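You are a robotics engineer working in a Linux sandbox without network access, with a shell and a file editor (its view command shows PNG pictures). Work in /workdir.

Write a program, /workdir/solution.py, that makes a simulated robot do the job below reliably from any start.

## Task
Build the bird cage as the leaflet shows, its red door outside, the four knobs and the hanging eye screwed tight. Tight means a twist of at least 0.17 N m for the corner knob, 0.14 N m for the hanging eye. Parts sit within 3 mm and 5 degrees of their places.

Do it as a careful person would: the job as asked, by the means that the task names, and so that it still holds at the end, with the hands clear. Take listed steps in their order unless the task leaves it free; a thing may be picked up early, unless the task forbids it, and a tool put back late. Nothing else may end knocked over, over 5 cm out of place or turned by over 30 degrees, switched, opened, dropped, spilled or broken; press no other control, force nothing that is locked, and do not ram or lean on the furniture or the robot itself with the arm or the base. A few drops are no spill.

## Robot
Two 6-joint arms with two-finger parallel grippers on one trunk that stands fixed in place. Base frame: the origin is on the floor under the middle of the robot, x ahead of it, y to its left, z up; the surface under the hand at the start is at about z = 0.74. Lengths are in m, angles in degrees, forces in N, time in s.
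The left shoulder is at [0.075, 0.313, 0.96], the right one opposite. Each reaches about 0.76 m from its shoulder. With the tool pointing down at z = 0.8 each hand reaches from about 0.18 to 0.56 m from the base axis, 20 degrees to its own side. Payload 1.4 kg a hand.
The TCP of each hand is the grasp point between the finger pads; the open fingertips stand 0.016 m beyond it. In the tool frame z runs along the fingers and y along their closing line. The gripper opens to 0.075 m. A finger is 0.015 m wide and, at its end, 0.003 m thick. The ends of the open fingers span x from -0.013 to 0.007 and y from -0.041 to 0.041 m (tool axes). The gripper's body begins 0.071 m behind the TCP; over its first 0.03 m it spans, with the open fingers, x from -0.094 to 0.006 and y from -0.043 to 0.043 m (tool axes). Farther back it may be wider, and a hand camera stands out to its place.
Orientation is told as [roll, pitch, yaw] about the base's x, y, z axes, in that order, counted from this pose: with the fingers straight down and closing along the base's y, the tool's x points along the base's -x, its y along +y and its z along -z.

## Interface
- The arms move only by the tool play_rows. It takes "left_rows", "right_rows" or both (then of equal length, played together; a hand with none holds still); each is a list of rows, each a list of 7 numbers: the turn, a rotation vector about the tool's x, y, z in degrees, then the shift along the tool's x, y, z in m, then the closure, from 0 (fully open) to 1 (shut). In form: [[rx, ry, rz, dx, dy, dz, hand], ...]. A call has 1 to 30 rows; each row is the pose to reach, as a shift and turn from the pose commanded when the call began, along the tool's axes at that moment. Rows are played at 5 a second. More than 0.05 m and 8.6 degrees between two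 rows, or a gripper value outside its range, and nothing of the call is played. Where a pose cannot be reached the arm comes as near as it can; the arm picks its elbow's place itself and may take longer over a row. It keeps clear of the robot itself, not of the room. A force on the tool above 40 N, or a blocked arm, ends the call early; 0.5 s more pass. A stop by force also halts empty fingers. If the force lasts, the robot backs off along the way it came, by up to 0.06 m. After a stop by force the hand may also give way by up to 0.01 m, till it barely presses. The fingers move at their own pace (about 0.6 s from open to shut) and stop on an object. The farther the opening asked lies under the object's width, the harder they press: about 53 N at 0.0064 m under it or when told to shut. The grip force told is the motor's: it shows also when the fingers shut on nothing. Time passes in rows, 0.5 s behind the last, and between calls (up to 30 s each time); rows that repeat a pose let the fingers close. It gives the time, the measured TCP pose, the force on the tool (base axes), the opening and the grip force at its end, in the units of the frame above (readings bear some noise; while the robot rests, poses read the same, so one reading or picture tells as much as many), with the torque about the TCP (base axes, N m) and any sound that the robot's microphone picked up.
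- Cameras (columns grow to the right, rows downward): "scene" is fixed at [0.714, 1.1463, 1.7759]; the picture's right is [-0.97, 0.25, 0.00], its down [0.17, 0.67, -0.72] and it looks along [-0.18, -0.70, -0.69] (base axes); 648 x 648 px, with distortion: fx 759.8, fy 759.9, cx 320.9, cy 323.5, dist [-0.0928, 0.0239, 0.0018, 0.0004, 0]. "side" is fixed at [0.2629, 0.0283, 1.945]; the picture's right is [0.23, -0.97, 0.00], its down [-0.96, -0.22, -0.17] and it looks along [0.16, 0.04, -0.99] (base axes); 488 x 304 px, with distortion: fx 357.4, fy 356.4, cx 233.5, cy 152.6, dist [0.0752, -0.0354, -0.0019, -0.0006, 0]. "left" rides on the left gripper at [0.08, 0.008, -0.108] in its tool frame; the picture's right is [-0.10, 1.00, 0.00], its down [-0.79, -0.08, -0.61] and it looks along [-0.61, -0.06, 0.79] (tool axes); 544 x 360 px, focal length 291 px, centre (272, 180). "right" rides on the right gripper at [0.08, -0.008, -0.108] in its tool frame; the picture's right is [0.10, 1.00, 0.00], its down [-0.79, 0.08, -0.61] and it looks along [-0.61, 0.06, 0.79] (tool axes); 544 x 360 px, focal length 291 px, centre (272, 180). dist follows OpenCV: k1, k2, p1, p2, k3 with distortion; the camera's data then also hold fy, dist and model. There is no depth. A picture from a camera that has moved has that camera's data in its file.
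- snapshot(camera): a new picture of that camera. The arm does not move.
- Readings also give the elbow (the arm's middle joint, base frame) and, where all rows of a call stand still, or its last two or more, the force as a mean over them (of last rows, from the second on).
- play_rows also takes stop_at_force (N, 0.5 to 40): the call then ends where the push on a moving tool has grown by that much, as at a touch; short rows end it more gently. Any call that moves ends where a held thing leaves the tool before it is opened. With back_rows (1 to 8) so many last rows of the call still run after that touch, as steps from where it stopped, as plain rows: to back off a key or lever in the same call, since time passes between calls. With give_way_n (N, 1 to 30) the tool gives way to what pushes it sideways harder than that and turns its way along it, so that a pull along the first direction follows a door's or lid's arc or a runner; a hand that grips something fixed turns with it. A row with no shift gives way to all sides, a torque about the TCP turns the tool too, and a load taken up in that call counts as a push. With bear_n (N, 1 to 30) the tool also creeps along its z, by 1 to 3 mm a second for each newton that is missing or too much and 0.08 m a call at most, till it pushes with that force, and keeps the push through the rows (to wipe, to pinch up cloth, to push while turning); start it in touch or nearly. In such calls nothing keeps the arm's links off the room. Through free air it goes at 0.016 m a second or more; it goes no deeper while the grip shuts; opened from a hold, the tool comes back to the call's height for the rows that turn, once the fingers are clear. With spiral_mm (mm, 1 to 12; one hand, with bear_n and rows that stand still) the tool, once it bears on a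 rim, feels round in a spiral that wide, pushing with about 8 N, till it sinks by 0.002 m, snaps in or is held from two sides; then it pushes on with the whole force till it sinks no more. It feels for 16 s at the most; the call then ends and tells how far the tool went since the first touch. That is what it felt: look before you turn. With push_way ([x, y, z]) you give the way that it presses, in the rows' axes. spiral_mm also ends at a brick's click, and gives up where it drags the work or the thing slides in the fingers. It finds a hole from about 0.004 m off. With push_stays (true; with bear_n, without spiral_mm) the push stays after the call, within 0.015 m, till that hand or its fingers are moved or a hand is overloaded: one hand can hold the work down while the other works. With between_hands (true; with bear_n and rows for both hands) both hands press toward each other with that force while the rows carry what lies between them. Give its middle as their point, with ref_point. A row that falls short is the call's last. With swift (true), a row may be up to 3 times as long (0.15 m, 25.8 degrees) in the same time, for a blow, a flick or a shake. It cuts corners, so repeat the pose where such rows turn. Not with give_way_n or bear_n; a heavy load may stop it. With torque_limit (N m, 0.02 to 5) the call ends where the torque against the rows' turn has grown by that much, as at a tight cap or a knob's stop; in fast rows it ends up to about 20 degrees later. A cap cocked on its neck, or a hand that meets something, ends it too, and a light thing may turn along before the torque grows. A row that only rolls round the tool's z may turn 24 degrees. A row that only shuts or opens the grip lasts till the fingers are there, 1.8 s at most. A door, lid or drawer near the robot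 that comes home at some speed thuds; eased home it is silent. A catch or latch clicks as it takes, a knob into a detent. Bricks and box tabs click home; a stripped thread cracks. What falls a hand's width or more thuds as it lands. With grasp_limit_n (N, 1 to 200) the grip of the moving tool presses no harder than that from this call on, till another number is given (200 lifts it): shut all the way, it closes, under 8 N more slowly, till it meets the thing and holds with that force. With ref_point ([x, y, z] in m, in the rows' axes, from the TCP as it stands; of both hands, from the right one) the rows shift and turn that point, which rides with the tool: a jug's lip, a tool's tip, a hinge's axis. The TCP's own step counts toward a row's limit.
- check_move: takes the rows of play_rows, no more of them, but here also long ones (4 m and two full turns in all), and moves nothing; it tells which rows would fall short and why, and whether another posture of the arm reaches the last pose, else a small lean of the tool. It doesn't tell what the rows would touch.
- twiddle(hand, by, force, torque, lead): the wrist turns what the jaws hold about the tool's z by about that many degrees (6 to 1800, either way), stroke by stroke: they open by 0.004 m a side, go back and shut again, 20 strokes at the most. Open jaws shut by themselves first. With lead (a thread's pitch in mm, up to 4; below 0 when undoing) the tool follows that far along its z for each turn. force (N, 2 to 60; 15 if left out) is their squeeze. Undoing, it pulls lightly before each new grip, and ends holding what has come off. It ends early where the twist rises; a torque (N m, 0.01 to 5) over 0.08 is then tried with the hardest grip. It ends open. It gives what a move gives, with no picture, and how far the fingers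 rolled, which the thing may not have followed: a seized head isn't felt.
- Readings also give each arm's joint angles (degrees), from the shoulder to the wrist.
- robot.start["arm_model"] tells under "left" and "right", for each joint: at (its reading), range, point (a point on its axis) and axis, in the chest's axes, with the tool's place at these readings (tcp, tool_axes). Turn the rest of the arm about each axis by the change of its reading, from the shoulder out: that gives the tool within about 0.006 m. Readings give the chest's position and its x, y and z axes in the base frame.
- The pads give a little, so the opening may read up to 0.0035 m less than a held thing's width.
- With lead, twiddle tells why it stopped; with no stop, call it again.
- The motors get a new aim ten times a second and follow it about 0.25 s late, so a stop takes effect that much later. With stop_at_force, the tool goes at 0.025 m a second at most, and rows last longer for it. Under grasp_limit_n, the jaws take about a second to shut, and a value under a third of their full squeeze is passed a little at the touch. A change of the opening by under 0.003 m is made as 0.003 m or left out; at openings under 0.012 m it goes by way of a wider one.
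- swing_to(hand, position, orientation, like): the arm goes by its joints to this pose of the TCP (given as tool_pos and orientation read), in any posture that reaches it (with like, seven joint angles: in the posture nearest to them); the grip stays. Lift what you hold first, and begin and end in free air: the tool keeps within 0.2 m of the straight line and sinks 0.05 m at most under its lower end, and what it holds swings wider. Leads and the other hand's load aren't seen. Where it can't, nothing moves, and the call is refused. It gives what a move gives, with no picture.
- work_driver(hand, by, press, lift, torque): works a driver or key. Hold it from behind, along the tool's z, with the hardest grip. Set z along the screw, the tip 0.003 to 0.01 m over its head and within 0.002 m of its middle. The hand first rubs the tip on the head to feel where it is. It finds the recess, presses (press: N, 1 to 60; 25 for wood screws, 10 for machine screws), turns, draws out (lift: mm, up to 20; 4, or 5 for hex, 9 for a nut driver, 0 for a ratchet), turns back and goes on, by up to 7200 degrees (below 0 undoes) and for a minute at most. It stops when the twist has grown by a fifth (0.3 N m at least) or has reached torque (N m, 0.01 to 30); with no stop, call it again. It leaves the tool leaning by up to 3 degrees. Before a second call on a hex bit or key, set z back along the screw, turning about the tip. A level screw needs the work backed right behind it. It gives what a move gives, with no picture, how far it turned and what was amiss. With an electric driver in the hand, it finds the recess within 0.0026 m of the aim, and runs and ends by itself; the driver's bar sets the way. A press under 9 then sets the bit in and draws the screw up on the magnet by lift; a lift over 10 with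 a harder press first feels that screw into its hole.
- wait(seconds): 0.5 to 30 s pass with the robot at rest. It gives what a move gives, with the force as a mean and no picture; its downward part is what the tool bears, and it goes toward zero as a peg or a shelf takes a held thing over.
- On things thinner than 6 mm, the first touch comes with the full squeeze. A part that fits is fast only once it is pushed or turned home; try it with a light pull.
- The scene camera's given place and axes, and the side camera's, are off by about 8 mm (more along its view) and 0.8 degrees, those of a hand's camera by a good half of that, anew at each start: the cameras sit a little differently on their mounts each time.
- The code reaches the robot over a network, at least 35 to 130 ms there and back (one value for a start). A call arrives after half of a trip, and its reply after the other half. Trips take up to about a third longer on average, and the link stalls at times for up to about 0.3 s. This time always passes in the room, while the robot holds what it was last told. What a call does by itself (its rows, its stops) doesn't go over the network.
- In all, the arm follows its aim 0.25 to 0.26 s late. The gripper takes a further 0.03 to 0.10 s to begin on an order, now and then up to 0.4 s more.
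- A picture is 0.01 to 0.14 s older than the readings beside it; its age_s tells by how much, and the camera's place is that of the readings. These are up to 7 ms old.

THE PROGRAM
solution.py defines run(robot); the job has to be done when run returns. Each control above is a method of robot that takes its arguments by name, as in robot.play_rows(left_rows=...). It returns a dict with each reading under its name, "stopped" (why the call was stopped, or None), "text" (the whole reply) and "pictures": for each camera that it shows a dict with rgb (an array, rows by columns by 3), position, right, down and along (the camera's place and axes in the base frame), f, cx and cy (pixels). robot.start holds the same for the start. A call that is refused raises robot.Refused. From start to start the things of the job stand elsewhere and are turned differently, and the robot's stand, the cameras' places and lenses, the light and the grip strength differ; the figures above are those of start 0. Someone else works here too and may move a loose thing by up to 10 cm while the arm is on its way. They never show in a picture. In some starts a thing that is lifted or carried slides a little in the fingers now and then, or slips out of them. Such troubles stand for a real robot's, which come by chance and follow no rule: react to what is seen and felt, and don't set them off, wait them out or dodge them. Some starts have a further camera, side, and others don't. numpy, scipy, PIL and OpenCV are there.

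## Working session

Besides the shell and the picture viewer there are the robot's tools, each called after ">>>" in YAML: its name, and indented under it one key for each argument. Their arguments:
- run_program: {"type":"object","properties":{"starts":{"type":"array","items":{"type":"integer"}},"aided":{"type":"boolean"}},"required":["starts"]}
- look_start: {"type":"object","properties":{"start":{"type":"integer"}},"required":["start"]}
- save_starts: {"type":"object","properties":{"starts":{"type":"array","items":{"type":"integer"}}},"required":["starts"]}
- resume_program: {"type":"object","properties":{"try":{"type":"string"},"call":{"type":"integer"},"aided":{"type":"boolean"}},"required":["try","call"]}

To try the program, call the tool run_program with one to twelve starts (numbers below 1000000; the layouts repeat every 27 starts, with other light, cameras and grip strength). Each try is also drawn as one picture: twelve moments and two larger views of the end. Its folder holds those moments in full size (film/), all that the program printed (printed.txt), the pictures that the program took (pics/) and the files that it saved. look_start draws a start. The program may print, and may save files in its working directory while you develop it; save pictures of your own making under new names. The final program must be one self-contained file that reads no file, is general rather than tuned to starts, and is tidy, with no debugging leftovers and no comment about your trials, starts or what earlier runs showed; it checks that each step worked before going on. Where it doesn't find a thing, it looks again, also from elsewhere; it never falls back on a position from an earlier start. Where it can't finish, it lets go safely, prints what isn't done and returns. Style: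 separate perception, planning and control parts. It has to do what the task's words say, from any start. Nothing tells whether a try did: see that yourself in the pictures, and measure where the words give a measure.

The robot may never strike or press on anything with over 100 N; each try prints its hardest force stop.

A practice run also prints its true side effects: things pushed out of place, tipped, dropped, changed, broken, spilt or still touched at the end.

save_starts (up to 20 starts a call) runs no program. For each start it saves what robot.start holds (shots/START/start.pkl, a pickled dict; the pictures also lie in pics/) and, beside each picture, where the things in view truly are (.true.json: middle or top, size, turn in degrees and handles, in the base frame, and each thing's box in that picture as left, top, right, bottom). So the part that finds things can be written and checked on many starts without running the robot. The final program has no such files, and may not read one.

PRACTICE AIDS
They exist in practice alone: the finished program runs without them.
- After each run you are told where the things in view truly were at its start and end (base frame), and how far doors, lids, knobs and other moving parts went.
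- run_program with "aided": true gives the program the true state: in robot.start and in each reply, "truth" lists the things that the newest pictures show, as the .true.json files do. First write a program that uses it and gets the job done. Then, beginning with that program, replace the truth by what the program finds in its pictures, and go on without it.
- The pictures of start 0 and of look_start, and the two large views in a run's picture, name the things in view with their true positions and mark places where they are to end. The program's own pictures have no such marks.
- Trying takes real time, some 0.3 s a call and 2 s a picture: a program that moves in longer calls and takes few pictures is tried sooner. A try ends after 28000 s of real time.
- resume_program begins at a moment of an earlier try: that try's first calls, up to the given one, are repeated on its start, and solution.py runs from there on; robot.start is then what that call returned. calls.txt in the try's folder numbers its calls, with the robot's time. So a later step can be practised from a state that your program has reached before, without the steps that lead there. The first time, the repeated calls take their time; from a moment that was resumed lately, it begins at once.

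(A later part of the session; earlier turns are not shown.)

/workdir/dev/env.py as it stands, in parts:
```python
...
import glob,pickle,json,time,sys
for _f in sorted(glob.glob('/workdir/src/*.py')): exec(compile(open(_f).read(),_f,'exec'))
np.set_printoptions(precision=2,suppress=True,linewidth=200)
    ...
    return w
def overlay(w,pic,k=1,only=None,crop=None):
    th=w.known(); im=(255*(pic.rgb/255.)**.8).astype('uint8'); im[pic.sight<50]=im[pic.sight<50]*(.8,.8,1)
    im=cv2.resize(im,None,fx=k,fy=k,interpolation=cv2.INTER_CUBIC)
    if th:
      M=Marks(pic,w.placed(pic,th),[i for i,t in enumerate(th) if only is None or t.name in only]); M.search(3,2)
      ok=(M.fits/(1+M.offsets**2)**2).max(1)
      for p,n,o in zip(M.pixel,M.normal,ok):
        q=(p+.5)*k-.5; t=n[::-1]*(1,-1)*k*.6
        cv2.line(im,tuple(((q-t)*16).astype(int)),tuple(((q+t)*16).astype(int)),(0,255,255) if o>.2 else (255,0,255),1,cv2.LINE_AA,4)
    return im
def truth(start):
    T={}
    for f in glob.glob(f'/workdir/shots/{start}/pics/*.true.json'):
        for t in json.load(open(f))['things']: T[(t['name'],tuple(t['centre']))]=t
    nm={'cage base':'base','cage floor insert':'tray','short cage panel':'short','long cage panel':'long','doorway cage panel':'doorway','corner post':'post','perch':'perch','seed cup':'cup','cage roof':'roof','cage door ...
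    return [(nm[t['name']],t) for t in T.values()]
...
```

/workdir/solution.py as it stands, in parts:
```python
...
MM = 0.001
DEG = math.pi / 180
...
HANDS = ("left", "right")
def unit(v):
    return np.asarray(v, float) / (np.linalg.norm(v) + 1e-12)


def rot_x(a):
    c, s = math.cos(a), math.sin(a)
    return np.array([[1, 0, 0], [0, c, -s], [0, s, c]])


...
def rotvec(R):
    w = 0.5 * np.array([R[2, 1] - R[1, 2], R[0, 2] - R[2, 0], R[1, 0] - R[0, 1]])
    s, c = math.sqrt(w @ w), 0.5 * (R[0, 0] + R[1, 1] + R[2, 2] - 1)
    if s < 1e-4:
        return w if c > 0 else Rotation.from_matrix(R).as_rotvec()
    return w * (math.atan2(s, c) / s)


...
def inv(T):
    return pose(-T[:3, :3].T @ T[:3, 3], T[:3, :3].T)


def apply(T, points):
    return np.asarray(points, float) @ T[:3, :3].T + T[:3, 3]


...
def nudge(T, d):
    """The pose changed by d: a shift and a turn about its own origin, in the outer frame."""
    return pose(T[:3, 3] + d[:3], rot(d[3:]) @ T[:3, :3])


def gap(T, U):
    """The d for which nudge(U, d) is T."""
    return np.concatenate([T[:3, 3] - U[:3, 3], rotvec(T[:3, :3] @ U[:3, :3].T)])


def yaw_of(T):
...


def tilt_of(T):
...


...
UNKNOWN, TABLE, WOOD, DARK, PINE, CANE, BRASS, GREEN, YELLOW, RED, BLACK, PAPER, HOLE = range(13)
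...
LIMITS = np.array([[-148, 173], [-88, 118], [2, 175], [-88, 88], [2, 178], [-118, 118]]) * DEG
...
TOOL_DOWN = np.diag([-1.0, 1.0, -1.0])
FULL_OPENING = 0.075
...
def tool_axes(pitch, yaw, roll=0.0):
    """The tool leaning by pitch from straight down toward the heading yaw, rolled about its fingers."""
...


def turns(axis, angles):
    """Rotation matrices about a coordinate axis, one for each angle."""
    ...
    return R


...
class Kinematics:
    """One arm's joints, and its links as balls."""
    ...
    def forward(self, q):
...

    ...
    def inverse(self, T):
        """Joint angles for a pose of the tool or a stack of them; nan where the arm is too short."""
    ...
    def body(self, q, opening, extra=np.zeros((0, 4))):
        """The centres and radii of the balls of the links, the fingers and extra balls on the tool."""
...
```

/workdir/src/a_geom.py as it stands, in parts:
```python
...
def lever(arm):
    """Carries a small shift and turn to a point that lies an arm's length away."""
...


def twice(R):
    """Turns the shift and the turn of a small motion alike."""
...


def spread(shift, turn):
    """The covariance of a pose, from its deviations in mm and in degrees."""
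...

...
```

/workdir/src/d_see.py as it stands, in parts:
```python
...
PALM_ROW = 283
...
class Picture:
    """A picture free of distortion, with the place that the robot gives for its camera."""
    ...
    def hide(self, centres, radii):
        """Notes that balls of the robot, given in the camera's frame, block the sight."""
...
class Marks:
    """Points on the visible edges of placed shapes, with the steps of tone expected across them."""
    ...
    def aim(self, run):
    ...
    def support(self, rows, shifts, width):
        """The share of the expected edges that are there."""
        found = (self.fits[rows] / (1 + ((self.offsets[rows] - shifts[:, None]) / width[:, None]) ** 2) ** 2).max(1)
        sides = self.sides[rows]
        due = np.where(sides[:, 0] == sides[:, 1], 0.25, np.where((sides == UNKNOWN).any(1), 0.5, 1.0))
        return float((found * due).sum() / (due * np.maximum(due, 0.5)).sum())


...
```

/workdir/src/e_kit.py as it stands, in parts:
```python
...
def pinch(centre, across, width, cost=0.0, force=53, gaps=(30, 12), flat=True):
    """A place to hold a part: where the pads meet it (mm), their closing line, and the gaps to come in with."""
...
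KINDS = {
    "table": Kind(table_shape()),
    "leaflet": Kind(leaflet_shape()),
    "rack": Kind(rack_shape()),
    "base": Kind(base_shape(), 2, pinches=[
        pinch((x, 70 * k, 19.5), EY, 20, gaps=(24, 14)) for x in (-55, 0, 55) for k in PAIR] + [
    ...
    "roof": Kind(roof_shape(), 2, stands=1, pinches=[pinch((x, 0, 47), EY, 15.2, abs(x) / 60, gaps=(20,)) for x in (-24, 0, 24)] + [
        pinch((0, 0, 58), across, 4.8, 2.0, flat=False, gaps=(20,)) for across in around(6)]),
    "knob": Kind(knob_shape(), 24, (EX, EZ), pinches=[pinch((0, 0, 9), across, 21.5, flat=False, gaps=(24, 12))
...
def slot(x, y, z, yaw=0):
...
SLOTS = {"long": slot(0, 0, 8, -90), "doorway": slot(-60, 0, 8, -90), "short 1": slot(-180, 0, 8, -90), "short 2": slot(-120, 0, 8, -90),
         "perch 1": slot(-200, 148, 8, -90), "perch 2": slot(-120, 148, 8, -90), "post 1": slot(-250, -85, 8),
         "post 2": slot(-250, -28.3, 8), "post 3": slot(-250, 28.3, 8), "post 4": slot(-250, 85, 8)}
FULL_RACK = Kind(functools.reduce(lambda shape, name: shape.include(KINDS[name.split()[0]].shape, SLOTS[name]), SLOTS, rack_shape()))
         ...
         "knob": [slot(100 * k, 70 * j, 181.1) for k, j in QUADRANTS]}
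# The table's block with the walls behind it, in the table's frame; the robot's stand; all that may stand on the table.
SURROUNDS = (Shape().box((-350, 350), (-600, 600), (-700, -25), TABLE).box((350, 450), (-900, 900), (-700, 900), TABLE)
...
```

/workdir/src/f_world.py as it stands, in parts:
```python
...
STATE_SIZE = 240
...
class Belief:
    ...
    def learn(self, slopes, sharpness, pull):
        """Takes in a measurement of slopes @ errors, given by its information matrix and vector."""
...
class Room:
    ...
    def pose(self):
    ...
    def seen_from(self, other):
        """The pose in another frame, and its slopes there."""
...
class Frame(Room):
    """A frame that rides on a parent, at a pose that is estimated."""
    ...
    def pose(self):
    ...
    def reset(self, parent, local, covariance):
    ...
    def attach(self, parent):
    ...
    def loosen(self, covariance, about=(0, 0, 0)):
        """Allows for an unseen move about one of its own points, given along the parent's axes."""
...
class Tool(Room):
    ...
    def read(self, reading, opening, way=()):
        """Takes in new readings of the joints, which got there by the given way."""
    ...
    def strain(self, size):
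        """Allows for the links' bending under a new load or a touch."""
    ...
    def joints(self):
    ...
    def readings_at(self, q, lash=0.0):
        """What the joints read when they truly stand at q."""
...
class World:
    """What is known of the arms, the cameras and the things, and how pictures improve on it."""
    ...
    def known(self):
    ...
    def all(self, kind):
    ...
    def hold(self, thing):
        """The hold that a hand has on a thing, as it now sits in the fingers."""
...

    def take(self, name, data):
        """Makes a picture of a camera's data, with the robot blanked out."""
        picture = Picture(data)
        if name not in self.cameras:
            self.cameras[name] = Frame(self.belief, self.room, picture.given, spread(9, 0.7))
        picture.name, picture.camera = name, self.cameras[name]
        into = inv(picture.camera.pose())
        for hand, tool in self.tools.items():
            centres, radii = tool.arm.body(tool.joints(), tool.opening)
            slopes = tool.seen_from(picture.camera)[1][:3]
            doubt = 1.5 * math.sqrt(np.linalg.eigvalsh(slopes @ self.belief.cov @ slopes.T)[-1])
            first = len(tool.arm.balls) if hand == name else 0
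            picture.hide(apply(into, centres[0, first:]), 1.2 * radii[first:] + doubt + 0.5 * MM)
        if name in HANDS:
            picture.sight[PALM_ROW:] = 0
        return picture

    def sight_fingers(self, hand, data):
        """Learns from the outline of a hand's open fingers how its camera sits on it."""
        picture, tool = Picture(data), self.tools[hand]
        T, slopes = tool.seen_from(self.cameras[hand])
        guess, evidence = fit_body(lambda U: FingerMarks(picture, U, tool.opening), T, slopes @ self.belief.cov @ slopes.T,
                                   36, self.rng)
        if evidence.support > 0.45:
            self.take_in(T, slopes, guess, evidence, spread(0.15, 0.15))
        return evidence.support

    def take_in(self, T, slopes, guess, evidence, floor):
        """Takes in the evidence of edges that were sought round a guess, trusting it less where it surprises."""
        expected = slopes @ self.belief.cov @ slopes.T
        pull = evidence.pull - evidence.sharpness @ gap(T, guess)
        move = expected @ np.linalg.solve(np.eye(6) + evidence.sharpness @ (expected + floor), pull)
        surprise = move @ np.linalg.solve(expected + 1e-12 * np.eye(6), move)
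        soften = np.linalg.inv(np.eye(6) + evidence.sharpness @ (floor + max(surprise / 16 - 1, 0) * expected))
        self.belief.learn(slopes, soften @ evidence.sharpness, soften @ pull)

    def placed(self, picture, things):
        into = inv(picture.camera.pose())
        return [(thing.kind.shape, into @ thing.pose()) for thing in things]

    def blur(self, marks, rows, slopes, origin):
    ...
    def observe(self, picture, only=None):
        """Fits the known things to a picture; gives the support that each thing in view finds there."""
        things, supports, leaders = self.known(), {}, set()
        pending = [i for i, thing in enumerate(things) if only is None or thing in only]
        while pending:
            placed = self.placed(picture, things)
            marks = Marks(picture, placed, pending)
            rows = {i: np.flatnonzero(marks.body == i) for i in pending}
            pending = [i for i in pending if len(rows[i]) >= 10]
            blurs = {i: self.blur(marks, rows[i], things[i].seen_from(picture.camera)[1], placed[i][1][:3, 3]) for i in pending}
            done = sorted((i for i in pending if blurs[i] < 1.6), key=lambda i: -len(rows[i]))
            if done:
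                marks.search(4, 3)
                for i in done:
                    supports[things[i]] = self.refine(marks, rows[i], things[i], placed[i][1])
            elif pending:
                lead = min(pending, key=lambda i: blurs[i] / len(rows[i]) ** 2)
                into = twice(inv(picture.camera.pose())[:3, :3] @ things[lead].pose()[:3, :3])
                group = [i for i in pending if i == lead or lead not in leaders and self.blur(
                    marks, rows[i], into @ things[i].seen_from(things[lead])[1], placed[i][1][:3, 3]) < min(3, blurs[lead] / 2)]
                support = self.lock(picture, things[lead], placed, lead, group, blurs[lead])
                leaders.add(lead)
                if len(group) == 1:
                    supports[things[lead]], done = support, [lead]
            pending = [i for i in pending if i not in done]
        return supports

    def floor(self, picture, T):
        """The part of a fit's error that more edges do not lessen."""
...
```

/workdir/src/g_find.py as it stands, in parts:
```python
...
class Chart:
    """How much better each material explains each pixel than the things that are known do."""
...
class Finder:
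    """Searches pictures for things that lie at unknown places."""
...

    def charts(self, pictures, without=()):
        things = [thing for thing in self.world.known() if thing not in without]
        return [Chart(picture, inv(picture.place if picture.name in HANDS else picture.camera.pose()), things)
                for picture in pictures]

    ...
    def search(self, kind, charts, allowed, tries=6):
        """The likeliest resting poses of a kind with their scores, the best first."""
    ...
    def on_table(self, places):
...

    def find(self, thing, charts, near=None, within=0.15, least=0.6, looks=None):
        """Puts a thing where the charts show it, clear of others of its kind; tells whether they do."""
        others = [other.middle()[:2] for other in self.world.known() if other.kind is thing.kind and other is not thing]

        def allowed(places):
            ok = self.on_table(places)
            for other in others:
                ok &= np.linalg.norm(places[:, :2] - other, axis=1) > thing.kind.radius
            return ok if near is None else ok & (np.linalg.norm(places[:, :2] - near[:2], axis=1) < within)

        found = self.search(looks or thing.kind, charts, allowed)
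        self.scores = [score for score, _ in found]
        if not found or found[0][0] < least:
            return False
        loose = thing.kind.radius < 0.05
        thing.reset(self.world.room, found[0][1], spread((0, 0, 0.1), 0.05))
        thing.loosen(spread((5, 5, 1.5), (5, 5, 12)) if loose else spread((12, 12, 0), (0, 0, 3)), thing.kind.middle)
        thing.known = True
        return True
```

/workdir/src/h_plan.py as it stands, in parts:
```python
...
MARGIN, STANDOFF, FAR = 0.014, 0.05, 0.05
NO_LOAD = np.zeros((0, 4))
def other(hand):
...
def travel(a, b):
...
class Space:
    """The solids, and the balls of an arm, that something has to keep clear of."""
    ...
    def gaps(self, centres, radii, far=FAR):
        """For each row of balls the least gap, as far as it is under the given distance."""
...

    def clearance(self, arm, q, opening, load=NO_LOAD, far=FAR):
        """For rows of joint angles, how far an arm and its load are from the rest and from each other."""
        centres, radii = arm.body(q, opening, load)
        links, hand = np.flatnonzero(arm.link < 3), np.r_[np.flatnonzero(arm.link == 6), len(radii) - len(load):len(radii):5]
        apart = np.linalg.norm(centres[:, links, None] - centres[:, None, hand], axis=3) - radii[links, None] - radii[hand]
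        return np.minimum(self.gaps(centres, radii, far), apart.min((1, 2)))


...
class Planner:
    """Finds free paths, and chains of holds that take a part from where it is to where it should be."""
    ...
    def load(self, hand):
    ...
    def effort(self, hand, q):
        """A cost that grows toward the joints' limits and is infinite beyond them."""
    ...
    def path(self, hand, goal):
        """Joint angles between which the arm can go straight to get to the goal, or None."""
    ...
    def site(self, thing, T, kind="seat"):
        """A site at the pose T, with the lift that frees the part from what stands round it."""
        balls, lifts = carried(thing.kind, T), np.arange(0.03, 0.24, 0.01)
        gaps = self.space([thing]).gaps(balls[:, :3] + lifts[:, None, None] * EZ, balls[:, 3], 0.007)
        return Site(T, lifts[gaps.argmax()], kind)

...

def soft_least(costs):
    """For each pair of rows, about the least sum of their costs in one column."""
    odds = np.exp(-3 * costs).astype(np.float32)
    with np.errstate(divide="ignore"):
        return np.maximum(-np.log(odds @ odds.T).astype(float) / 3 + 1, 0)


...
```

```bash
cd /workdir/src; python - <<'EOF'
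s=open('e_kit.py').read()
s=s.replace("pinch((0, 0, 58), across, 4.8, 2.0","pinch((0, 0, 60.5), across, 4.8, 2.0")
s=s.replace('''# The table's block''','''# How far above its seat a part first meets what guides it there, in mm.
MOUTHS = {"tray": 8.4, "cup": 7.6, "perch": 22.2, "post": 182, "short": 151.6, "long": 151.6, "doorway": 151.6, "door": 54,
          "roof": 22, "knob": 14.9, "eye": 10.5}
# The table's block''')
open('e_kit.py','w').write(s)

s=open('h_plan.py').read()
s=s.replace("balls[:, 3], 0.007)","balls[:, 3], 0.012)")
s=s.replace('''

def soft_least(costs):''','''
    def views(self, hand, target, distances, space, count=1500):
        """Joint angles, the nearest first, at which a hand's camera has a free sight of a point."""
        tool, mount = self.world.tools[hand], self.world.cameras[hand].local
        heading, dip, roll, distance = self.rng.uniform((-2.6, 0.15, -1.0, distances[0]), (2.6, 1.5, 1.0, distances[1]), (count, 4)).T
        R = turns(2, heading - math.pi / 2) @ turns(0, -math.pi / 2 - dip) @ turns(2, roll)
        cameras = np.tile(np.eye(4), (count, 1, 1))
        cameras[:, :3, :3], cameras[:, :3, 3] = R @ rot_x(-15 * DEG), target - R[:, :, 2] * distance[:, None]
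        q = tool.arm.inverse(cameras @ inv(mount))
        cost = self.effort(hand, q) * 0.3 + np.nan_to_num(travel(q, tool.joints()))
        order = np.argsort(cost)[:min(np.isfinite(cost).sum(), 300)]
        if len(order):
            order = order[space.clearance(tool.arm, q[order], tool.opening, self.load(hand)) > 0.025]
        return q[order], cameras[order]


def soft_least(costs):''')
open('h_plan.py','w').write(s)

s=open('f_world.py').read()
s=s.replace('''    def take(self, name, data):
        """Makes a picture of a camera's data, with the robot blanked out."""
        picture = Picture(data)
        if name not in self.cameras:
            self.cameras[name] = Frame(self.belief, self.room, picture.given, spread(9, 0.7))
        picture.name, picture.camera = name, self.cameras[name]
        into = inv(picture.camera.pose())
        for hand, tool in self.tools.items():
            centres, radii = tool.arm.body(tool.joints(), tool.opening)
            slopes = tool.seen_from(picture.camera)[1][:3]
            doubt = 1.5 * math.sqrt(np.linalg.eigvalsh(slopes @ self.belief.cov @ slopes.T)[-1])
            first = len(tool.arm.balls) if hand == name else 0
            picture.hide(apply(into, centres[0, first:]), 1.2 * radii[first:] + doubt + 0.5 * MM)
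        if name in HANDS:
            picture.sight[PALM_ROW:] = 0
        return picture
''','''    def take(self, name, data):
        """Makes a picture of a camera's data, with the robot blanked out."""
        picture = Picture(data)
        if name not in self.cameras:
            self.cameras[name] = Frame(self.belief, self.room, picture.given, spread(9, 0.7))
        picture.name, picture.camera, picture.place = name, self.cameras[name], self.cameras[name].pose()
        self.blank_out(picture, {hand: tool.joints() for hand, tool in self.tools.items()})
        return picture

    def blank_out(self, picture, joints):
        for hand, tool in self.tools.items():
            centres, radii = tool.arm.body(joints[hand], tool.opening)
            slopes = tool.seen_from(picture.camera)[1][:3]
            doubt = 1.5 * math.sqrt(np.linalg.eigvalsh(slopes @ self.belief.cov @ slopes.T)[-1])
            first = len(tool.arm.balls) if hand == picture.name else 0
            picture.hide(apply(inv(picture.place), centres[0, first:]), 1.2 * radii[first:] + doubt + 0.5 * MM)
        if picture.name in HANDS:
            picture.sight[PALM_ROW:] = 0

    def foresee(self, hand, q, camera, thing, group):
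        """How far off, across its way down, a thing would be known to be after a hand's view of it and a group."""
        picture = Picture(dict(rgb=np.zeros((360, 544, 3), np.uint8), f=291, cx=272, cy=180, position=camera[:3, 3],
                               right=camera[:3, 0], down=camera[:3, 1], along=camera[:3, 2]))
        picture.name, picture.camera, picture.place = hand, self.cameras[hand], camera
        self.blank_out(picture, {name: q if name == hand else tool.joints() for name, tool in self.tools.items()})
        things = self.known()
        placed = [(one.kind.shape, inv(camera) @ one.pose()) for one in things]
        marks = Marks(picture, placed, [i for i, one in enumerate(things) if one is thing or one in group])
        marks.offsets, marks.fits = np.zeros((len(marks.pixel), 1)), 0.6 * marks.due(slice(None))[:, None] ** 2
        T, error = inv(camera) @ thing.pose(), np.zeros((6, 6))
        for rows in map(np.flatnonzero, (marks.body == things.index(thing), marks.body != things.index(thing))):
            weak = np.linalg.inv(spread(10, 5))
            seen = marks.settle(rows, marks.slopes(rows, T[:3, 3]), np.zeros(6), weak, np.zeros(6), (0.8,)).sharpness if len(rows) else 0
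            error += np.linalg.inv(seen + weak) + self.floor(picture, T)
        slopes = twice(group[0].pose()[:3, :3]) @ thing.seen_from(group[0])[1]
        turn = twice(camera[:3, :3])
        after = np.linalg.inv(np.linalg.inv(slopes @ self.belief.cov @ slopes.T + spread(0.1, 0.05)) + np.linalg.inv(turn @ error @ turn.T))
        ends = [lever(thing.pose()[:3, :3] @ (corner * (1, 1, 0)))[:2] for corner in (thing.kind.shape.lo, thing.kind.shape.hi)]
        return math.sqrt(np.mean([np.trace(end @ after @ end.T) for end in ends]))
''')
s=s.replace('''            pending = [i for i in pending if i not in done]
        return supports''','''            pending = [i for i in pending if i not in done]
        picture.place = picture.camera.pose()
        return supports''')
s+='''
    def grip(self, thing, hold):
        """Notes that a hand has shut on a thing, which the pads have then squared and centred."""
        tool, grasp = self.tools[hold.hand], hold.grasp
        thing.attach(tool)
        thing.grasp, thing.fitted = grasp, False
        tool.strain(0.2 * DEG)
        thing.loosen(spread((0.7, 2, 0.7), (3, 1.5, 3)), grasp.centre)
        centre, across = apply(thing.local, grasp.centre), thing.local[:3, :3] @ grasp.across
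        slopes = np.zeros((3, STATE_SIZE))
        slopes[:, thing.span] = np.vstack([lever(centre - thing.local[:3, 3])[1], lever(across)[[0, 2]] * (0, 0, 0, 1, 1, 1)])
        sharpness = np.diag(np.array([0.4 * MM, *[(1 if grasp.flat else 3) * DEG] * 2]) ** -2)
        self.belief.learn(slopes, sharpness, -sharpness @ (centre[1], across[0], across[2]))

    def expect(self, thing, parent, local, covariance):
        """Takes in that a thing must be near a pose in another frame."""
        T, slopes = thing.seen_from(parent)
        sharpness = np.linalg.inv(covariance)
        self.belief.learn(slopes, sharpness, sharpness @ gap(local, T))
'''
open('f_world.py','w').write(s)

s=open('d_see.py').read()
s=s.replace('''        sides = self.sides[rows]
        due = np.where(sides[:, 0] == sides[:, 1], 0.25, np.where((sides == UNKNOWN).any(1), 0.5, 1.0))
        return float((found * due).sum() / (due * np.maximum(due, 0.5)).sum())
''','''        due = self.due(rows)
        return float((found * due).sum() / (due * np.maximum(due, 0.5)).sum())

    def due(self, rows):
        """How surely each mark's edge shows in a picture."""
        sides = self.sides[rows]
        return np.where(sides[:, 0] == sides[:, 1], 0.25, np.where((sides == UNKNOWN).any(1), 0.5, 1.0))
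''')
open('d_see.py','w').write(s)

s=open('g_find.py').read()
a=s.index('    def find(self, thing, charts')
s=s[:a]+'''    def best(self, thing, charts, near=None, within=0.15, looks=None):
        """The best score and pose for a thing on the table, clear of the others of its size."""
        others = [one.middle()[:2] for one in self.world.known() if one is not thing and one.parent is self.world.room
                  and 0.6 < one.kind.radius / thing.kind.radius < 1.6 and one.kind.radius < 0.05]

        def allowed(places):
            ok = self.on_table(places)
            for middle in others:
                ok &= np.linalg.norm(places[:, :2] - middle, axis=1) > 0.018
            return ok if near is None else ok & (np.linalg.norm(places[:, :2] - near[:2], axis=1) < within)

        return (self.search(looks or thing.kind, charts, allowed) or [(-math.inf, None)])[0]

    def settle(self, thing, T):
        """Notes that a thing has been found at about the pose T."""
        small = thing.kind.radius < 0.05
        thing.reset(self.world.room, T, spread((0, 0, 0.1), 0.05))
        thing.loosen(spread((4, 4, 1.5), (5, 5, 12)) if small else spread((12, 12, 0), (0, 0, 3)), thing.kind.middle)
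        thing.known, thing.fitted = True, False

    def find(self, things, pictures, least=1.0, **where):
        """Finds lost things in pictures, the plainest first; gives those that it does not find."""
        lost = list(things)
        for thing in lost:
            thing.known = False
        while lost:
            charts, found = self.charts(pictures), []
            firsts = {thing.kind: thing for thing in reversed(lost)}.values()
            for (score, T), thing in sorted(((self.best(thing, charts, **where), thing) for thing in firsts), key=lambda one: -one[0][0]):
                if score > least and all(np.linalg.norm(apply(T, thing.kind.middle) - one.middle())
                                         > min(one.kind.radius, thing.kind.radius) for one in found):
                    self.settle(thing, T)
                    found.append(thing)
            if not found:
                break
            lost = [thing for thing in lost if thing not in found]
        return lost
'''
s=s.replace('''    def charts(self, pictures, without=()):
        things = [thing for thing in self.world.known() if thing not in without]
        return [Chart(picture, inv(picture.place if picture.name in HANDS else picture.camera.pose()), things)
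''','''    def charts(self, pictures):
        return [Chart(picture, inv(picture.place if picture.name in HANDS else picture.camera.pose()), self.world.known())
''')
open('g_find.py','w').write(s)
EOF
cat > i_ctrl.py <<'EOF'


# ---------------------------------------------------------------------------- control

FRICTION_LAG = np.array([0.22, 0.5, 0.4, 0.25, 0.33, 0.28]) * DEG


class Trouble(Exception):
    """A step did not go as it should."""


def eased(count):
    """Shares of a way for so many rows, starting and ending slowly."""
    share = np.arange(1, count + 1) / count
    return share * share * (3 - 2 * share)


class Rig:
    """Drives the robot's arms to true joint angles, and keeps the world's tools up to date."""

    def __init__(self, robot, world):
        self.robot, self.world = robot, world
        self.nominal = {hand: Kinematics(hand) for hand in HANDS}
        self.aim, self.heading = {}, {hand: np.zeros(6) for hand in HANDS}
        self.closure = {hand: 1 - robot.start[f"{hand}_opening"] / FULL_OPENING for hand in HANDS}
        self.note(robot.start)

    def note(self, reply, moved=None, way=()):
        self.reply = {name: value for name, value in reply.items() if name != "pictures"}
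        for hand, tool in self.world.tools.items():
            R = Rotation.from_euler("xyz", reply[f"{hand}_orientation"], degrees=True).as_matrix() @ TOOL_DOWN
            reading = self.nominal[hand].inverse(pose(reply[f"{hand}_tool_pos"], R))
            if np.isnan(reading).any():
                reading = np.delete(reply[f"{hand}_joint angles"], 2) * DEG
            tool.read(reading, reply[f"{hand}_opening"], way if hand == moved else ())

    def snapshot(self, camera):
        return self.world.take(camera, self.robot.snapshot(camera=camera)["pictures"][camera])

    def anchor(self, hand):
        """Makes the pose that is commanded a known one: that at which the hand stands."""
        self.aim[hand] = self.world.tools[hand].reading
        T = self.nominal[hand].forward(self.aim[hand])
        angles = Rotation.from_matrix(T[:3, :3] @ TOOL_DOWN).as_euler("xyz", degrees=True)
        try:
            self.note(self.robot.swing_to(hand=hand, position=T[:3, 3].tolist(), orientation=angles.tolist()))
        except self.robot.Refused:
            pass

    def send(self, hand, aims, way=(), **options):
        """Plays one call of rows through joint readings; tells why it was stopped, if it was."""
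        steps = inv(self.nominal[hand].forward(self.aim[hand])) @ self.nominal[hand].forward(np.array(aims))
        rows = [[*(rotvec(step[:3, :3]) / DEG).tolist(), *step[:3, 3].tolist(), float(self.closure[hand])] for step in steps]
        reply = self.robot.play_rows(**{f"{hand}_rows": rows}, **options)
        self.note(reply, hand, way)
        self.aim[hand] = self.world.tools[hand].reading if reply["stopped"] else aims[-1]
        return reply["stopped"]

    def follow(self, hand, q, trim=0.0, **options):
        """Goes through rows of true joint angles, leading each joint by its friction's lag."""
        tool = self.world.tools[hand]
        if np.isnan(q).any():
            raise Trouble(f"the {hand} arm cannot reach")
        headings, lashes = [self.heading[hand]], [tool.lash]
        for step in np.diff(np.vstack([tool.joints(), q]), axis=0):
            headings.append(np.clip(headings[-1] + step / (0.2 * DEG), -1, 1))
            lashes.append(np.clip(lashes[-1] + step / (0.3 * DEG), -1, 1))
        readings = tool.readings_at(q, np.array(lashes[1:]))
        aims = np.clip(readings + FRICTION_LAG * headings[1:] + trim, LIMITS[:, 0] + 0.2 * DEG, LIMITS[:, 1] - 0.2 * DEG)
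        for first in range(0, len(q), 30):
            stopped = self.send(hand, aims[first:first + 30], readings[first:first + 30], **options)
            if stopped:
                self.heading[hand] = np.zeros(6)
                return stopped
        self.heading[hand] = headings[-1]
        return None

    def rows(self, hand, corners, pace):
        """Joint angles for rows along straight legs in joint space, at about pace metres a row."""
        arm, rows = self.world.tools[hand].arm, []
        for a, b in zip(corners, corners[1:]):
            poses = arm.forward(np.linspace(a, b, 9))
            steps = np.array([gap(U, T) for T, U in zip(poses, poses[1:])])
            length = 8 * max(np.linalg.norm(steps[:, :3], axis=1).max(), 0.3 * np.linalg.norm(steps[:, 3:], axis=1).max())
            rows.append(a + (b - a) * eased(int(1.5 * length / pace) + 2)[:, None])
        return np.vstack(rows)

    def line(self, hand, start, end, pace):
        """Joint angles for rows along a straight line of the tool."""
        step = gap(end, start)
        length = max(np.linalg.norm(step[:3]), 0.3 * np.linalg.norm(step[3:]))
        poses = [nudge(start, step * share) for share in eased(int(1.5 * length / pace) + 3)]
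        return self.world.tools[hand].arm.inverse(np.array(poses))

    def move(self, hand, q, trim=0.0):
        stopped = self.follow(hand, q, trim)
        if stopped:
            raise Trouble(f"the {hand} arm was stopped: {stopped}")

    def glide(self, hand, end, pace=0.012, trim=0.0):
        """Moves the tool straight to a pose."""
        self.move(hand, self.line(hand, self.world.tools[hand].pose(), end, pace), trim)

    def miss(self, hand, T):
        """By how much the joints fall short of those for the pose T."""
        tool = self.world.tools[hand]
        return tool.arm.inverse(T) - tool.joints()

    def open(self, hand, opening):
        self.closure[hand] = float(np.clip(1 - opening / FULL_OPENING, 0, 1))
        if abs(self.world.tools[hand].opening - opening) > 0.001:
            self.send(hand, [self.aim[hand]] * 2, grasp_limit_n=200)

    def shut(self, hand, force):
        """Shuts the fingers, and gives the opening at which they stop."""
        self.closure[hand] = 1.0
        self.send(hand, [self.aim[hand]] * (3 if force > 50 else 6), grasp_limit_n=200 if force > 50 else force)
        return self.world.tools[hand].opening
EOF
cat > j_job.py <<'EOF'


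# ---------------------------------------------------------------------------- the job

def home(arm):
    return arm.inverse(pose((0.29, 0.06 + 0.33 * arm.side, 1.11), tool_axes(45 * DEG, -15 * DEG * arm.side)))


class Worker:
    """Looks at, picks up, passes on and sets down the parts."""

    def __init__(self, robot):
        self.world = World()
        self.rig, self.planner, self.finder = Rig(robot, self.world), Planner(self.world), Finder(self.world)
        self.things, self.tools = self.world.things, self.world.tools
        self.fixed = [name for name in robot.start["pictures"] if name not in HANDS]

    def look(self, camera, only=None):
        picture = self.rig.snapshot(camera)
        picture.supports = self.world.observe(picture, only)
        return picture

    def go(self, hand, goal, pace=0.036):
        """Moves an arm to joint angles by a free path, sending the other arm home if it is in the way."""
        tool, idle = self.tools[hand], other(hand)
        blocked = self.planner.space(arm=idle).clearance(tool.arm, goal, tool.opening, self.planner.load(hand))[0] < 0.002
        corners = None if blocked else self.planner.path(hand, goal)
        if corners is None and travel(self.tools[idle].joints(), home(self.tools[idle].arm)) > 0.02:
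            away = self.planner.path(idle, home(self.tools[idle].arm))
            if away is not None:
                self.rig.move(idle, self.rig.rows(idle, away, pace))
        corners = self.planner.path(hand, goal) if corners is None else corners
        if corners is None:
            raise Trouble(f"the {hand} arm finds no free path")
        self.rig.move(hand, self.rig.rows(hand, corners, pace))

    def go_home(self, hand):
        if travel(self.tools[hand].joints(), home(self.tools[hand].arm)) > 0.02:
            self.go(hand, home(self.tools[hand].arm))

    def make_room(self, hand, poses, opening):
        """Sends the other arm home if it is near where this one has to go."""
        tool, idle = self.tools[hand], self.tools[other(hand)]
        centres, radii = idle.arm.body(idle.joints(), idle.opening, self.planner.load(idle.hand))
        if Space([], centres[0], radii).clearance(tool.arm, tool.arm.inverse(np.array(poses)), opening, self.planner.load(hand),
                                                  own=False).min() < 0.03:
            self.go_home(idle.hand)

    def peer(self, hand, point, distances, without=()):
        """Takes a hand's picture of a point from a free view, if it has one."""
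        space, sight = self.planner.space(arm=other(hand)), self.planner.space(without, other(hand))
        for q, camera in itertools.islice(zip(*self.planner.views(hand, point, distances, space)), 80):
            ray = np.linspace(camera[:3, 3], point + 0.04 * unit(camera[:3, 3] - point), 30)
            if camera[2, 2] < -0.6 and sight.gaps(ray[None], np.zeros(30))[0] > 0.012:
                self.go(hand, q)
                return self.look(hand)
        return None

    def survey(self, start):
        """Finds the furniture and the parts, and learns on them how the arms and the cameras are off."""
        for hand in HANDS:
            self.world.sight_fingers(hand, start["pictures"][hand])
            self.rig.anchor(hand)
        for hand in HANDS:
            self.go_home(hand)
        pictures = [self.rig.snapshot(name) for name in self.fixed]
        rack, table = self.things["rack"], self.things["table"]
        if self.finder.find([rack], pictures, 2.0, looks=FULL_RACK):
            raise Trouble("the rack is not to be seen")
        for name, local in SLOTS.items():
            self.things[name].reset(rack, local, spread((0.5, 0.5, 0.1), (0.3, 0.3, 0.5 if "perch" not in name else 5)))
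            self.things[name].known = True
        table.reset(rack, slot(5.5, -264, 0), spread((6, 6, 0.1), (0.02, 0.02, 0.2)))
        table.known = True
        for picture in pictures:
            self.world.observe(picture)
        big = [self.things[name] for name in ("leaflet", "base", "roof", "tray")]
        lost = self.finder.find(big, pictures, 3.0)
        for picture in pictures:
            self.world.observe(picture, big)
        pictures += [self.look(hand) for hand in HANDS]
        for hand, x, y in (("left", -170, 430), ("left", 0, 300), ("left", -120, 50), ("right", -150, -420), ("right", 0, -250), ("right", -120, 0)):
            pictures += filter(None, [self.peer(hand, apply(table.pose(), (x * MM, y * MM, 0.05)), (0.3, 0.42), self.world.known())])
            if y in (50, 0):
                self.go_home(hand)
        lost = self.finder.find(lost, pictures, 3.0)
        self.planner.surveyed = not lost
        self.finder.find([thing for thing in self.things.values() if not thing.known], pictures, 2.0)
        self.pictures = pictures


def run(robot):
    Worker(robot).survey(robot.start)
EOF
python - <<'EOF'
s=open('h_plan.py').read()
s=s.replace('''    def clearance(self, arm, q, opening, load=NO_LOAD, far=FAR):''','''    def clearance(self, arm, q, opening, load=NO_LOAD, far=FAR, own=True):''')
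s=s.replace('''        return np.minimum(self.gaps(centres, radii, far), apart.min((1, 2)))''','''        return np.minimum(self.gaps(centres, radii, far), apart.min((1, 2)) if own else far)''')
open('h_plan.py','w').write(s)
EOF
cd ../dev; cat > harness.py <<'EOF'
"""dev harness: logs calls and pictures, checkpoints the worker's state"""
import pickle,time,os,io,cv2,numpy as np,traceback
import cage
from cage import *
np.set_printoptions(precision=2,suppress=True,linewidth=220)
class Pk(pickle.Pickler):
    def persistent_id(s,o):
        if isinstance(o,Kind): return [k for k,v in KINDS.items() if v is o][0]
        if isinstance(o,Bot): return 'robot'
class Un(pickle.Unpickler):
    def persistent_load(s,k): return s.robot if k=='robot' else KINDS[k]
def dump(o,f):
    with open(f,'wb') as h: Pk(h).dump(o)
def undump(f,robot=None):
    u=Un(open(f,'rb')); u.robot=robot; return u.load()
def overlay(w,pic,k=1,only=None,cam=None):
    th=w.known(); im=(255*(pic.rgb/255.)**.8).astype('uint8'); im[pic.sight<50]=im[pic.sight<50]*(.85,.85,1)
    im=cv2.resize(im,None,fx=k,fy=k,interpolation=cv2.INTER_CUBIC)
    idx=[i for i,t in enumerate(th) if only is None or t.name in only]
    if idx:
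      M=Marks(pic,[(t.kind.shape,inv(pic.place)@t.pose()) for t in th],idx)
      if len(M.pixel):
        M.search(3,2); ok=(M.fits/(1+M.offsets**2)**2).max(1)
        for p,n,o in zip(M.pixel,M.normal,ok):
          q=(p+.5)*k-.5; t=n[::-1]*(1,-1)*k*.6
          cv2.line(im,tuple(((q-t)*16).astype(int)),tuple(((q+t)*16).astype(int)),(0,255,255) if o>.2 else (255,0,255),1,cv2.LINE_AA,4)
    return im
class Bot:
    def __init__(s,robot,n=0): s.r=robot; s.start=robot.start; s.Refused=robot.Refused; s.n=n; s.f=open('trace.txt','w'); s.clock=0; s.t0=time.time()
    def __getattr__(s,name):
        def call(**k):
            s.n+=1
            try: r=getattr(s.r,name)(**k)
            except s.Refused as e: log('REFUSED',name,str(e)[:300]); raise
            s.last=r; s.clock=r.get('clock',s.clock)
            if r.get('stopped'): log('STOPPED',r['stopped'][:200])
            for key in r:
                if 'reach' in key or 'sound' in key or 'heard' in key: log('NOTE',key,str(r[key])[:200])
            s.f.write(f"#{s.n} {name} { {a:(len(b) if 'rows' in a else b) for a,b in k.items()} }\n{r.get('text','') if name!='snapshot' else ''}\n"); s.f.flush()
            return r
        return call
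BOT=None; LOG=None
def log(*a):
    print(f'[{BOT.n} {BOT.clock:.0f}s {time.time()-BOT.t0:.0f}r]',*a,file=LOG,flush=True)
def mm(g): return '['+' '.join(f'{v:.1f}' for v in g[:3]*1e3)+' | '+' '.join(f'{v:.1f}' for v in g[3:]/DEG)+']'
def begin(robot,n=0,states=False):
    global BOT,LOG
    BOT=Bot(robot,n); LOG=open('log.txt','w'); os.makedirs('ov',exist_ok=True); os.makedirs('ck',exist_ok=True); cage.log=log; cage.mm=mm
    old=World.observe
    def observe(self,picture,only=None):
        if states:
            dump((self,dict(rgb=picture.rgb,f=picture.f,centre=picture.centre,name=picture.name,sight=picture.sight.astype('f2')),only),f'ov/{BOT.n:04d}.pkl')
        r=old(self,picture,only)
        cv2.imwrite(f'ov/{BOT.n:04d}_{picture.name}.jpg',overlay(self,picture)[...,::-1],[1,92])
        print(f'    see {BOT.n} {picture.name}',' '.join(f"{t.name.replace(' ','')}:{v:.2f}" for t,v in r.items()),file=LOG,flush=True)
        return r
    World.observe=observe
    return BOT
def checkpoint(w,tag=''):
    dump(w,f'ck/{BOT.n}.pkl'); log('CHECKPOINT',tag)
def restore(robot,run,n,**k):
    b=begin(robot,n,**k); w=undump(f'/workdir/runs/{run}/ck/{n}.pkl',b); return w
EOF
cat > build.sh <<'EOF'
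#!/bin/bash
# usage: build.sh experiment.py  -> dev solution.py
cd /workdir; cat src/*.py > dev/cage.py
(echo "import sys,os; os.environ['OMP_NUM_THREADS']='1'; os.environ['OPENBLAS_NUM_THREADS']='1'; sys.path.insert(0,'/workdir/dev')"; echo "import harness; from harness import *"; cat dev/$1) > solution.py
cd dev; python -c "import cage"
EOF
chmod +x build.sh; python - <<'EOF'
s=open('env.py').read()
s=s.replace("for _f in sorted(glob.glob('/workdir/src/*.py')): exec(compile(open(_f).read(),_f,'exec'))","os.system('cat /workdir/src/*.py > /workdir/dev/cage.py')\nimport cage,harness\nfrom harness import *")
a=s.index('def overlay'); b=s.index('def truth')
s=s[:a]+s[b:]
open('env.py','w').write(s)
EOF
cat > x1.py <<'EOF'
def run(robot):
    b=begin(robot); w=Worker(b)
    try: w.survey(b.start)
    except Exception: log(traceback.format_exc())
    for t in w.things.values(): log(t.name,t.known,t.middle()*1e3,round(yaw_of(t.pose())/DEG),round(tilt_of(t.pose())/DEG))
    for h,t in w.tools.items(): log(h,t.errors[0]/DEG,t.errors[2]/DEG,mm(gap(t.arm.foot,Kinematics(h).foot)))
    checkpoint(w)
EOF
./build.sh x1.py
```

```text
(no output)
```

>>> run_program:
  starts: [1,12]

```text
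start 1: the program ran to its end; ended at 5 s after 3 calls; force stops 0; side effects: none; picture: runs/010_start1/film.png
truly, at the start (base frame, m): cage base middle [0.571, 0.163, 0.838], turned 8.0 degrees; cage floor insert middle [0.392, -0.127, 0.753], turned -89.0 degrees; short cage panel middle [0.45, 0.38, 0.823], turned -90.0 degrees; short cage panel middle [0.51, 0.38, 0.823], turned -90.0 degrees; doorway cage panel middle [0.565, 0.38, 0.823], turned -90.0 degrees; long cage panel middle [0.63, 0.38, 0.823], turned -90.0 degrees; cage door middle [0.338, 0.601, 0.745], turned -67.0 degrees; corner post middle [0.38, 0.465, 0.828], turned -90.0 degrees; corner post middle [0.38, 0.408, 0.828], turned -90.0 degrees; corner post middle [0.38, 0.351, 0.828], turned -90.0 degrees; corner post middle [0.38, 0.294, 0.828], turned -90.0 degrees; perch middle [0.43, 0.528, 0.787], turned -90.0 degrees; seed cup middle [0.424, -0.267, 0.755], turned 47.0 degrees; perch middle [0.51, 0.528, 0.787], turned -90.0 degrees; seed cup middle [0.572, -0.37, 0.755], turned -11.0 degrees; cage roof middle [0.579, -0.153, 0.771], turned -84.0 degrees
truly, at the end (base frame, m): cage base middle [0.571, 0.163, 0.838], turned 8.0 degrees; cage floor insert middle [0.392, -0.127, 0.753], turned -89.0 degrees; short cage panel middle [0.45, 0.38, 0.823], turned -90.0 degrees; short cage panel middle [0.51, 0.38, 0.823], turned -90.0 degrees; doorway cage panel middle [0.565, 0.38, 0.823], turned -90.0 degrees; long cage panel middle [0.63, 0.38, 0.823], turned -90.0 degrees; cage door middle [0.338, 0.601, 0.745], turned -67.0 degrees; corner post middle [0.38, 0.465, 0.828], turned -90.0 degrees; corner post middle [0.38, 0.408, 0.828], turned -90.0 degrees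; corner post middle [0.38, 0.351, 0.828], turned -90.0 degrees; corner post middle [0.38, 0.294, 0.828], turned -90.0 degrees; perch middle [0.43, 0.528, 0.787], turned -90.0 degrees; seed cup middle [0.424, -0.267, 0.755], turned 47.0 degrees; perch middle [0.51, 0.528, 0.787], turned -90.0 degrees; seed cup middle [0.572, -0.37, 0.755], turned -11.0 degrees; cage roof middle [0.579, -0.153, 0.771], turned -84.0 degrees

start 12: the program ran to its end; ended at 8 s after 3 calls; force stops 0; side effects: none; picture: runs/010_start12/film.png
truly, at the start (base frame, m): cage base middle [0.512, 0.052, 0.838], turned 167.0 degrees; cage floor insert middle [0.317, -0.303, 0.753], turned -80.0 degrees; short cage panel middle [0.4, 0.33, 0.823], turned -90.0 degrees; short cage panel middle [0.46, 0.33, 0.823], turned -90.0 degrees; doorway cage panel middle [0.515, 0.33, 0.823], turned -90.0 degrees; long cage panel middle [0.58, 0.33, 0.823], turned -90.0 degrees; cage door middle [0.378, 0.211, 0.75], turned 161.0 degrees; corner post middle [0.33, 0.415, 0.828], turned -90.0 degrees; corner post middle [0.33, 0.358, 0.828], turned -90.0 degrees; corner post middle [0.33, 0.301, 0.828], turned -90.0 degrees; corner post middle [0.33, 0.244, 0.828], turned -90.0 degrees; perch middle [0.38, 0.478, 0.787], turned -90.0 degrees; seed cup middle [0.497, -0.413, 0.755], turned 175.0 degrees; perch middle [0.46, 0.478, 0.787], turned -90.0 degrees; seed cup middle [0.443, -0.418, 0.755], turned -24.0 degrees; cage roof middle [0.542, -0.224, 0.771], turned -76.0 degrees
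truly, at the end (base frame, m): cage base middle [0.512, 0.052, 0.838], turned 167.0 degrees; cage floor insert middle [0.317, -0.303, 0.753], turned -80.0 degrees; short cage panel middle [0.4, 0.33, 0.823], turned -90.0 degrees; short cage panel middle [0.46, 0.33, 0.823], turned -90.0 degrees; doorway cage panel middle [0.515, 0.33, 0.823], turned -90.0 degrees; long cage panel middle [0.58, 0.33, 0.823], turned -90.0 degrees; cage door middle [0.378, 0.211, 0.75], turned 161.0 degrees; corner post middle [0.33, 0.415, 0.828], turned -90.0 degrees; corner post middle [0.33, 0.358, 0.828], turned -90.0 degrees; corner post middle [0.33, 0.301, 0.828], turned -90.0 degrees; corner post middle [0.33, 0.244, 0.828], turned -90.0 degrees; perch middle [0.38, 0.478, 0.787], turned -90.0 degrees; seed cup middle [0.497, -0.413, 0.755], turned 175.0 degrees; perch middle [0.46, 0.478, 0.787], turned -90.0 degrees; seed cup middle [0.443, -0.418, 0.755], turned -24.0 degrees; cage roof middle [0.542, -0.224, 0.771], turned -76.0 degrees
```

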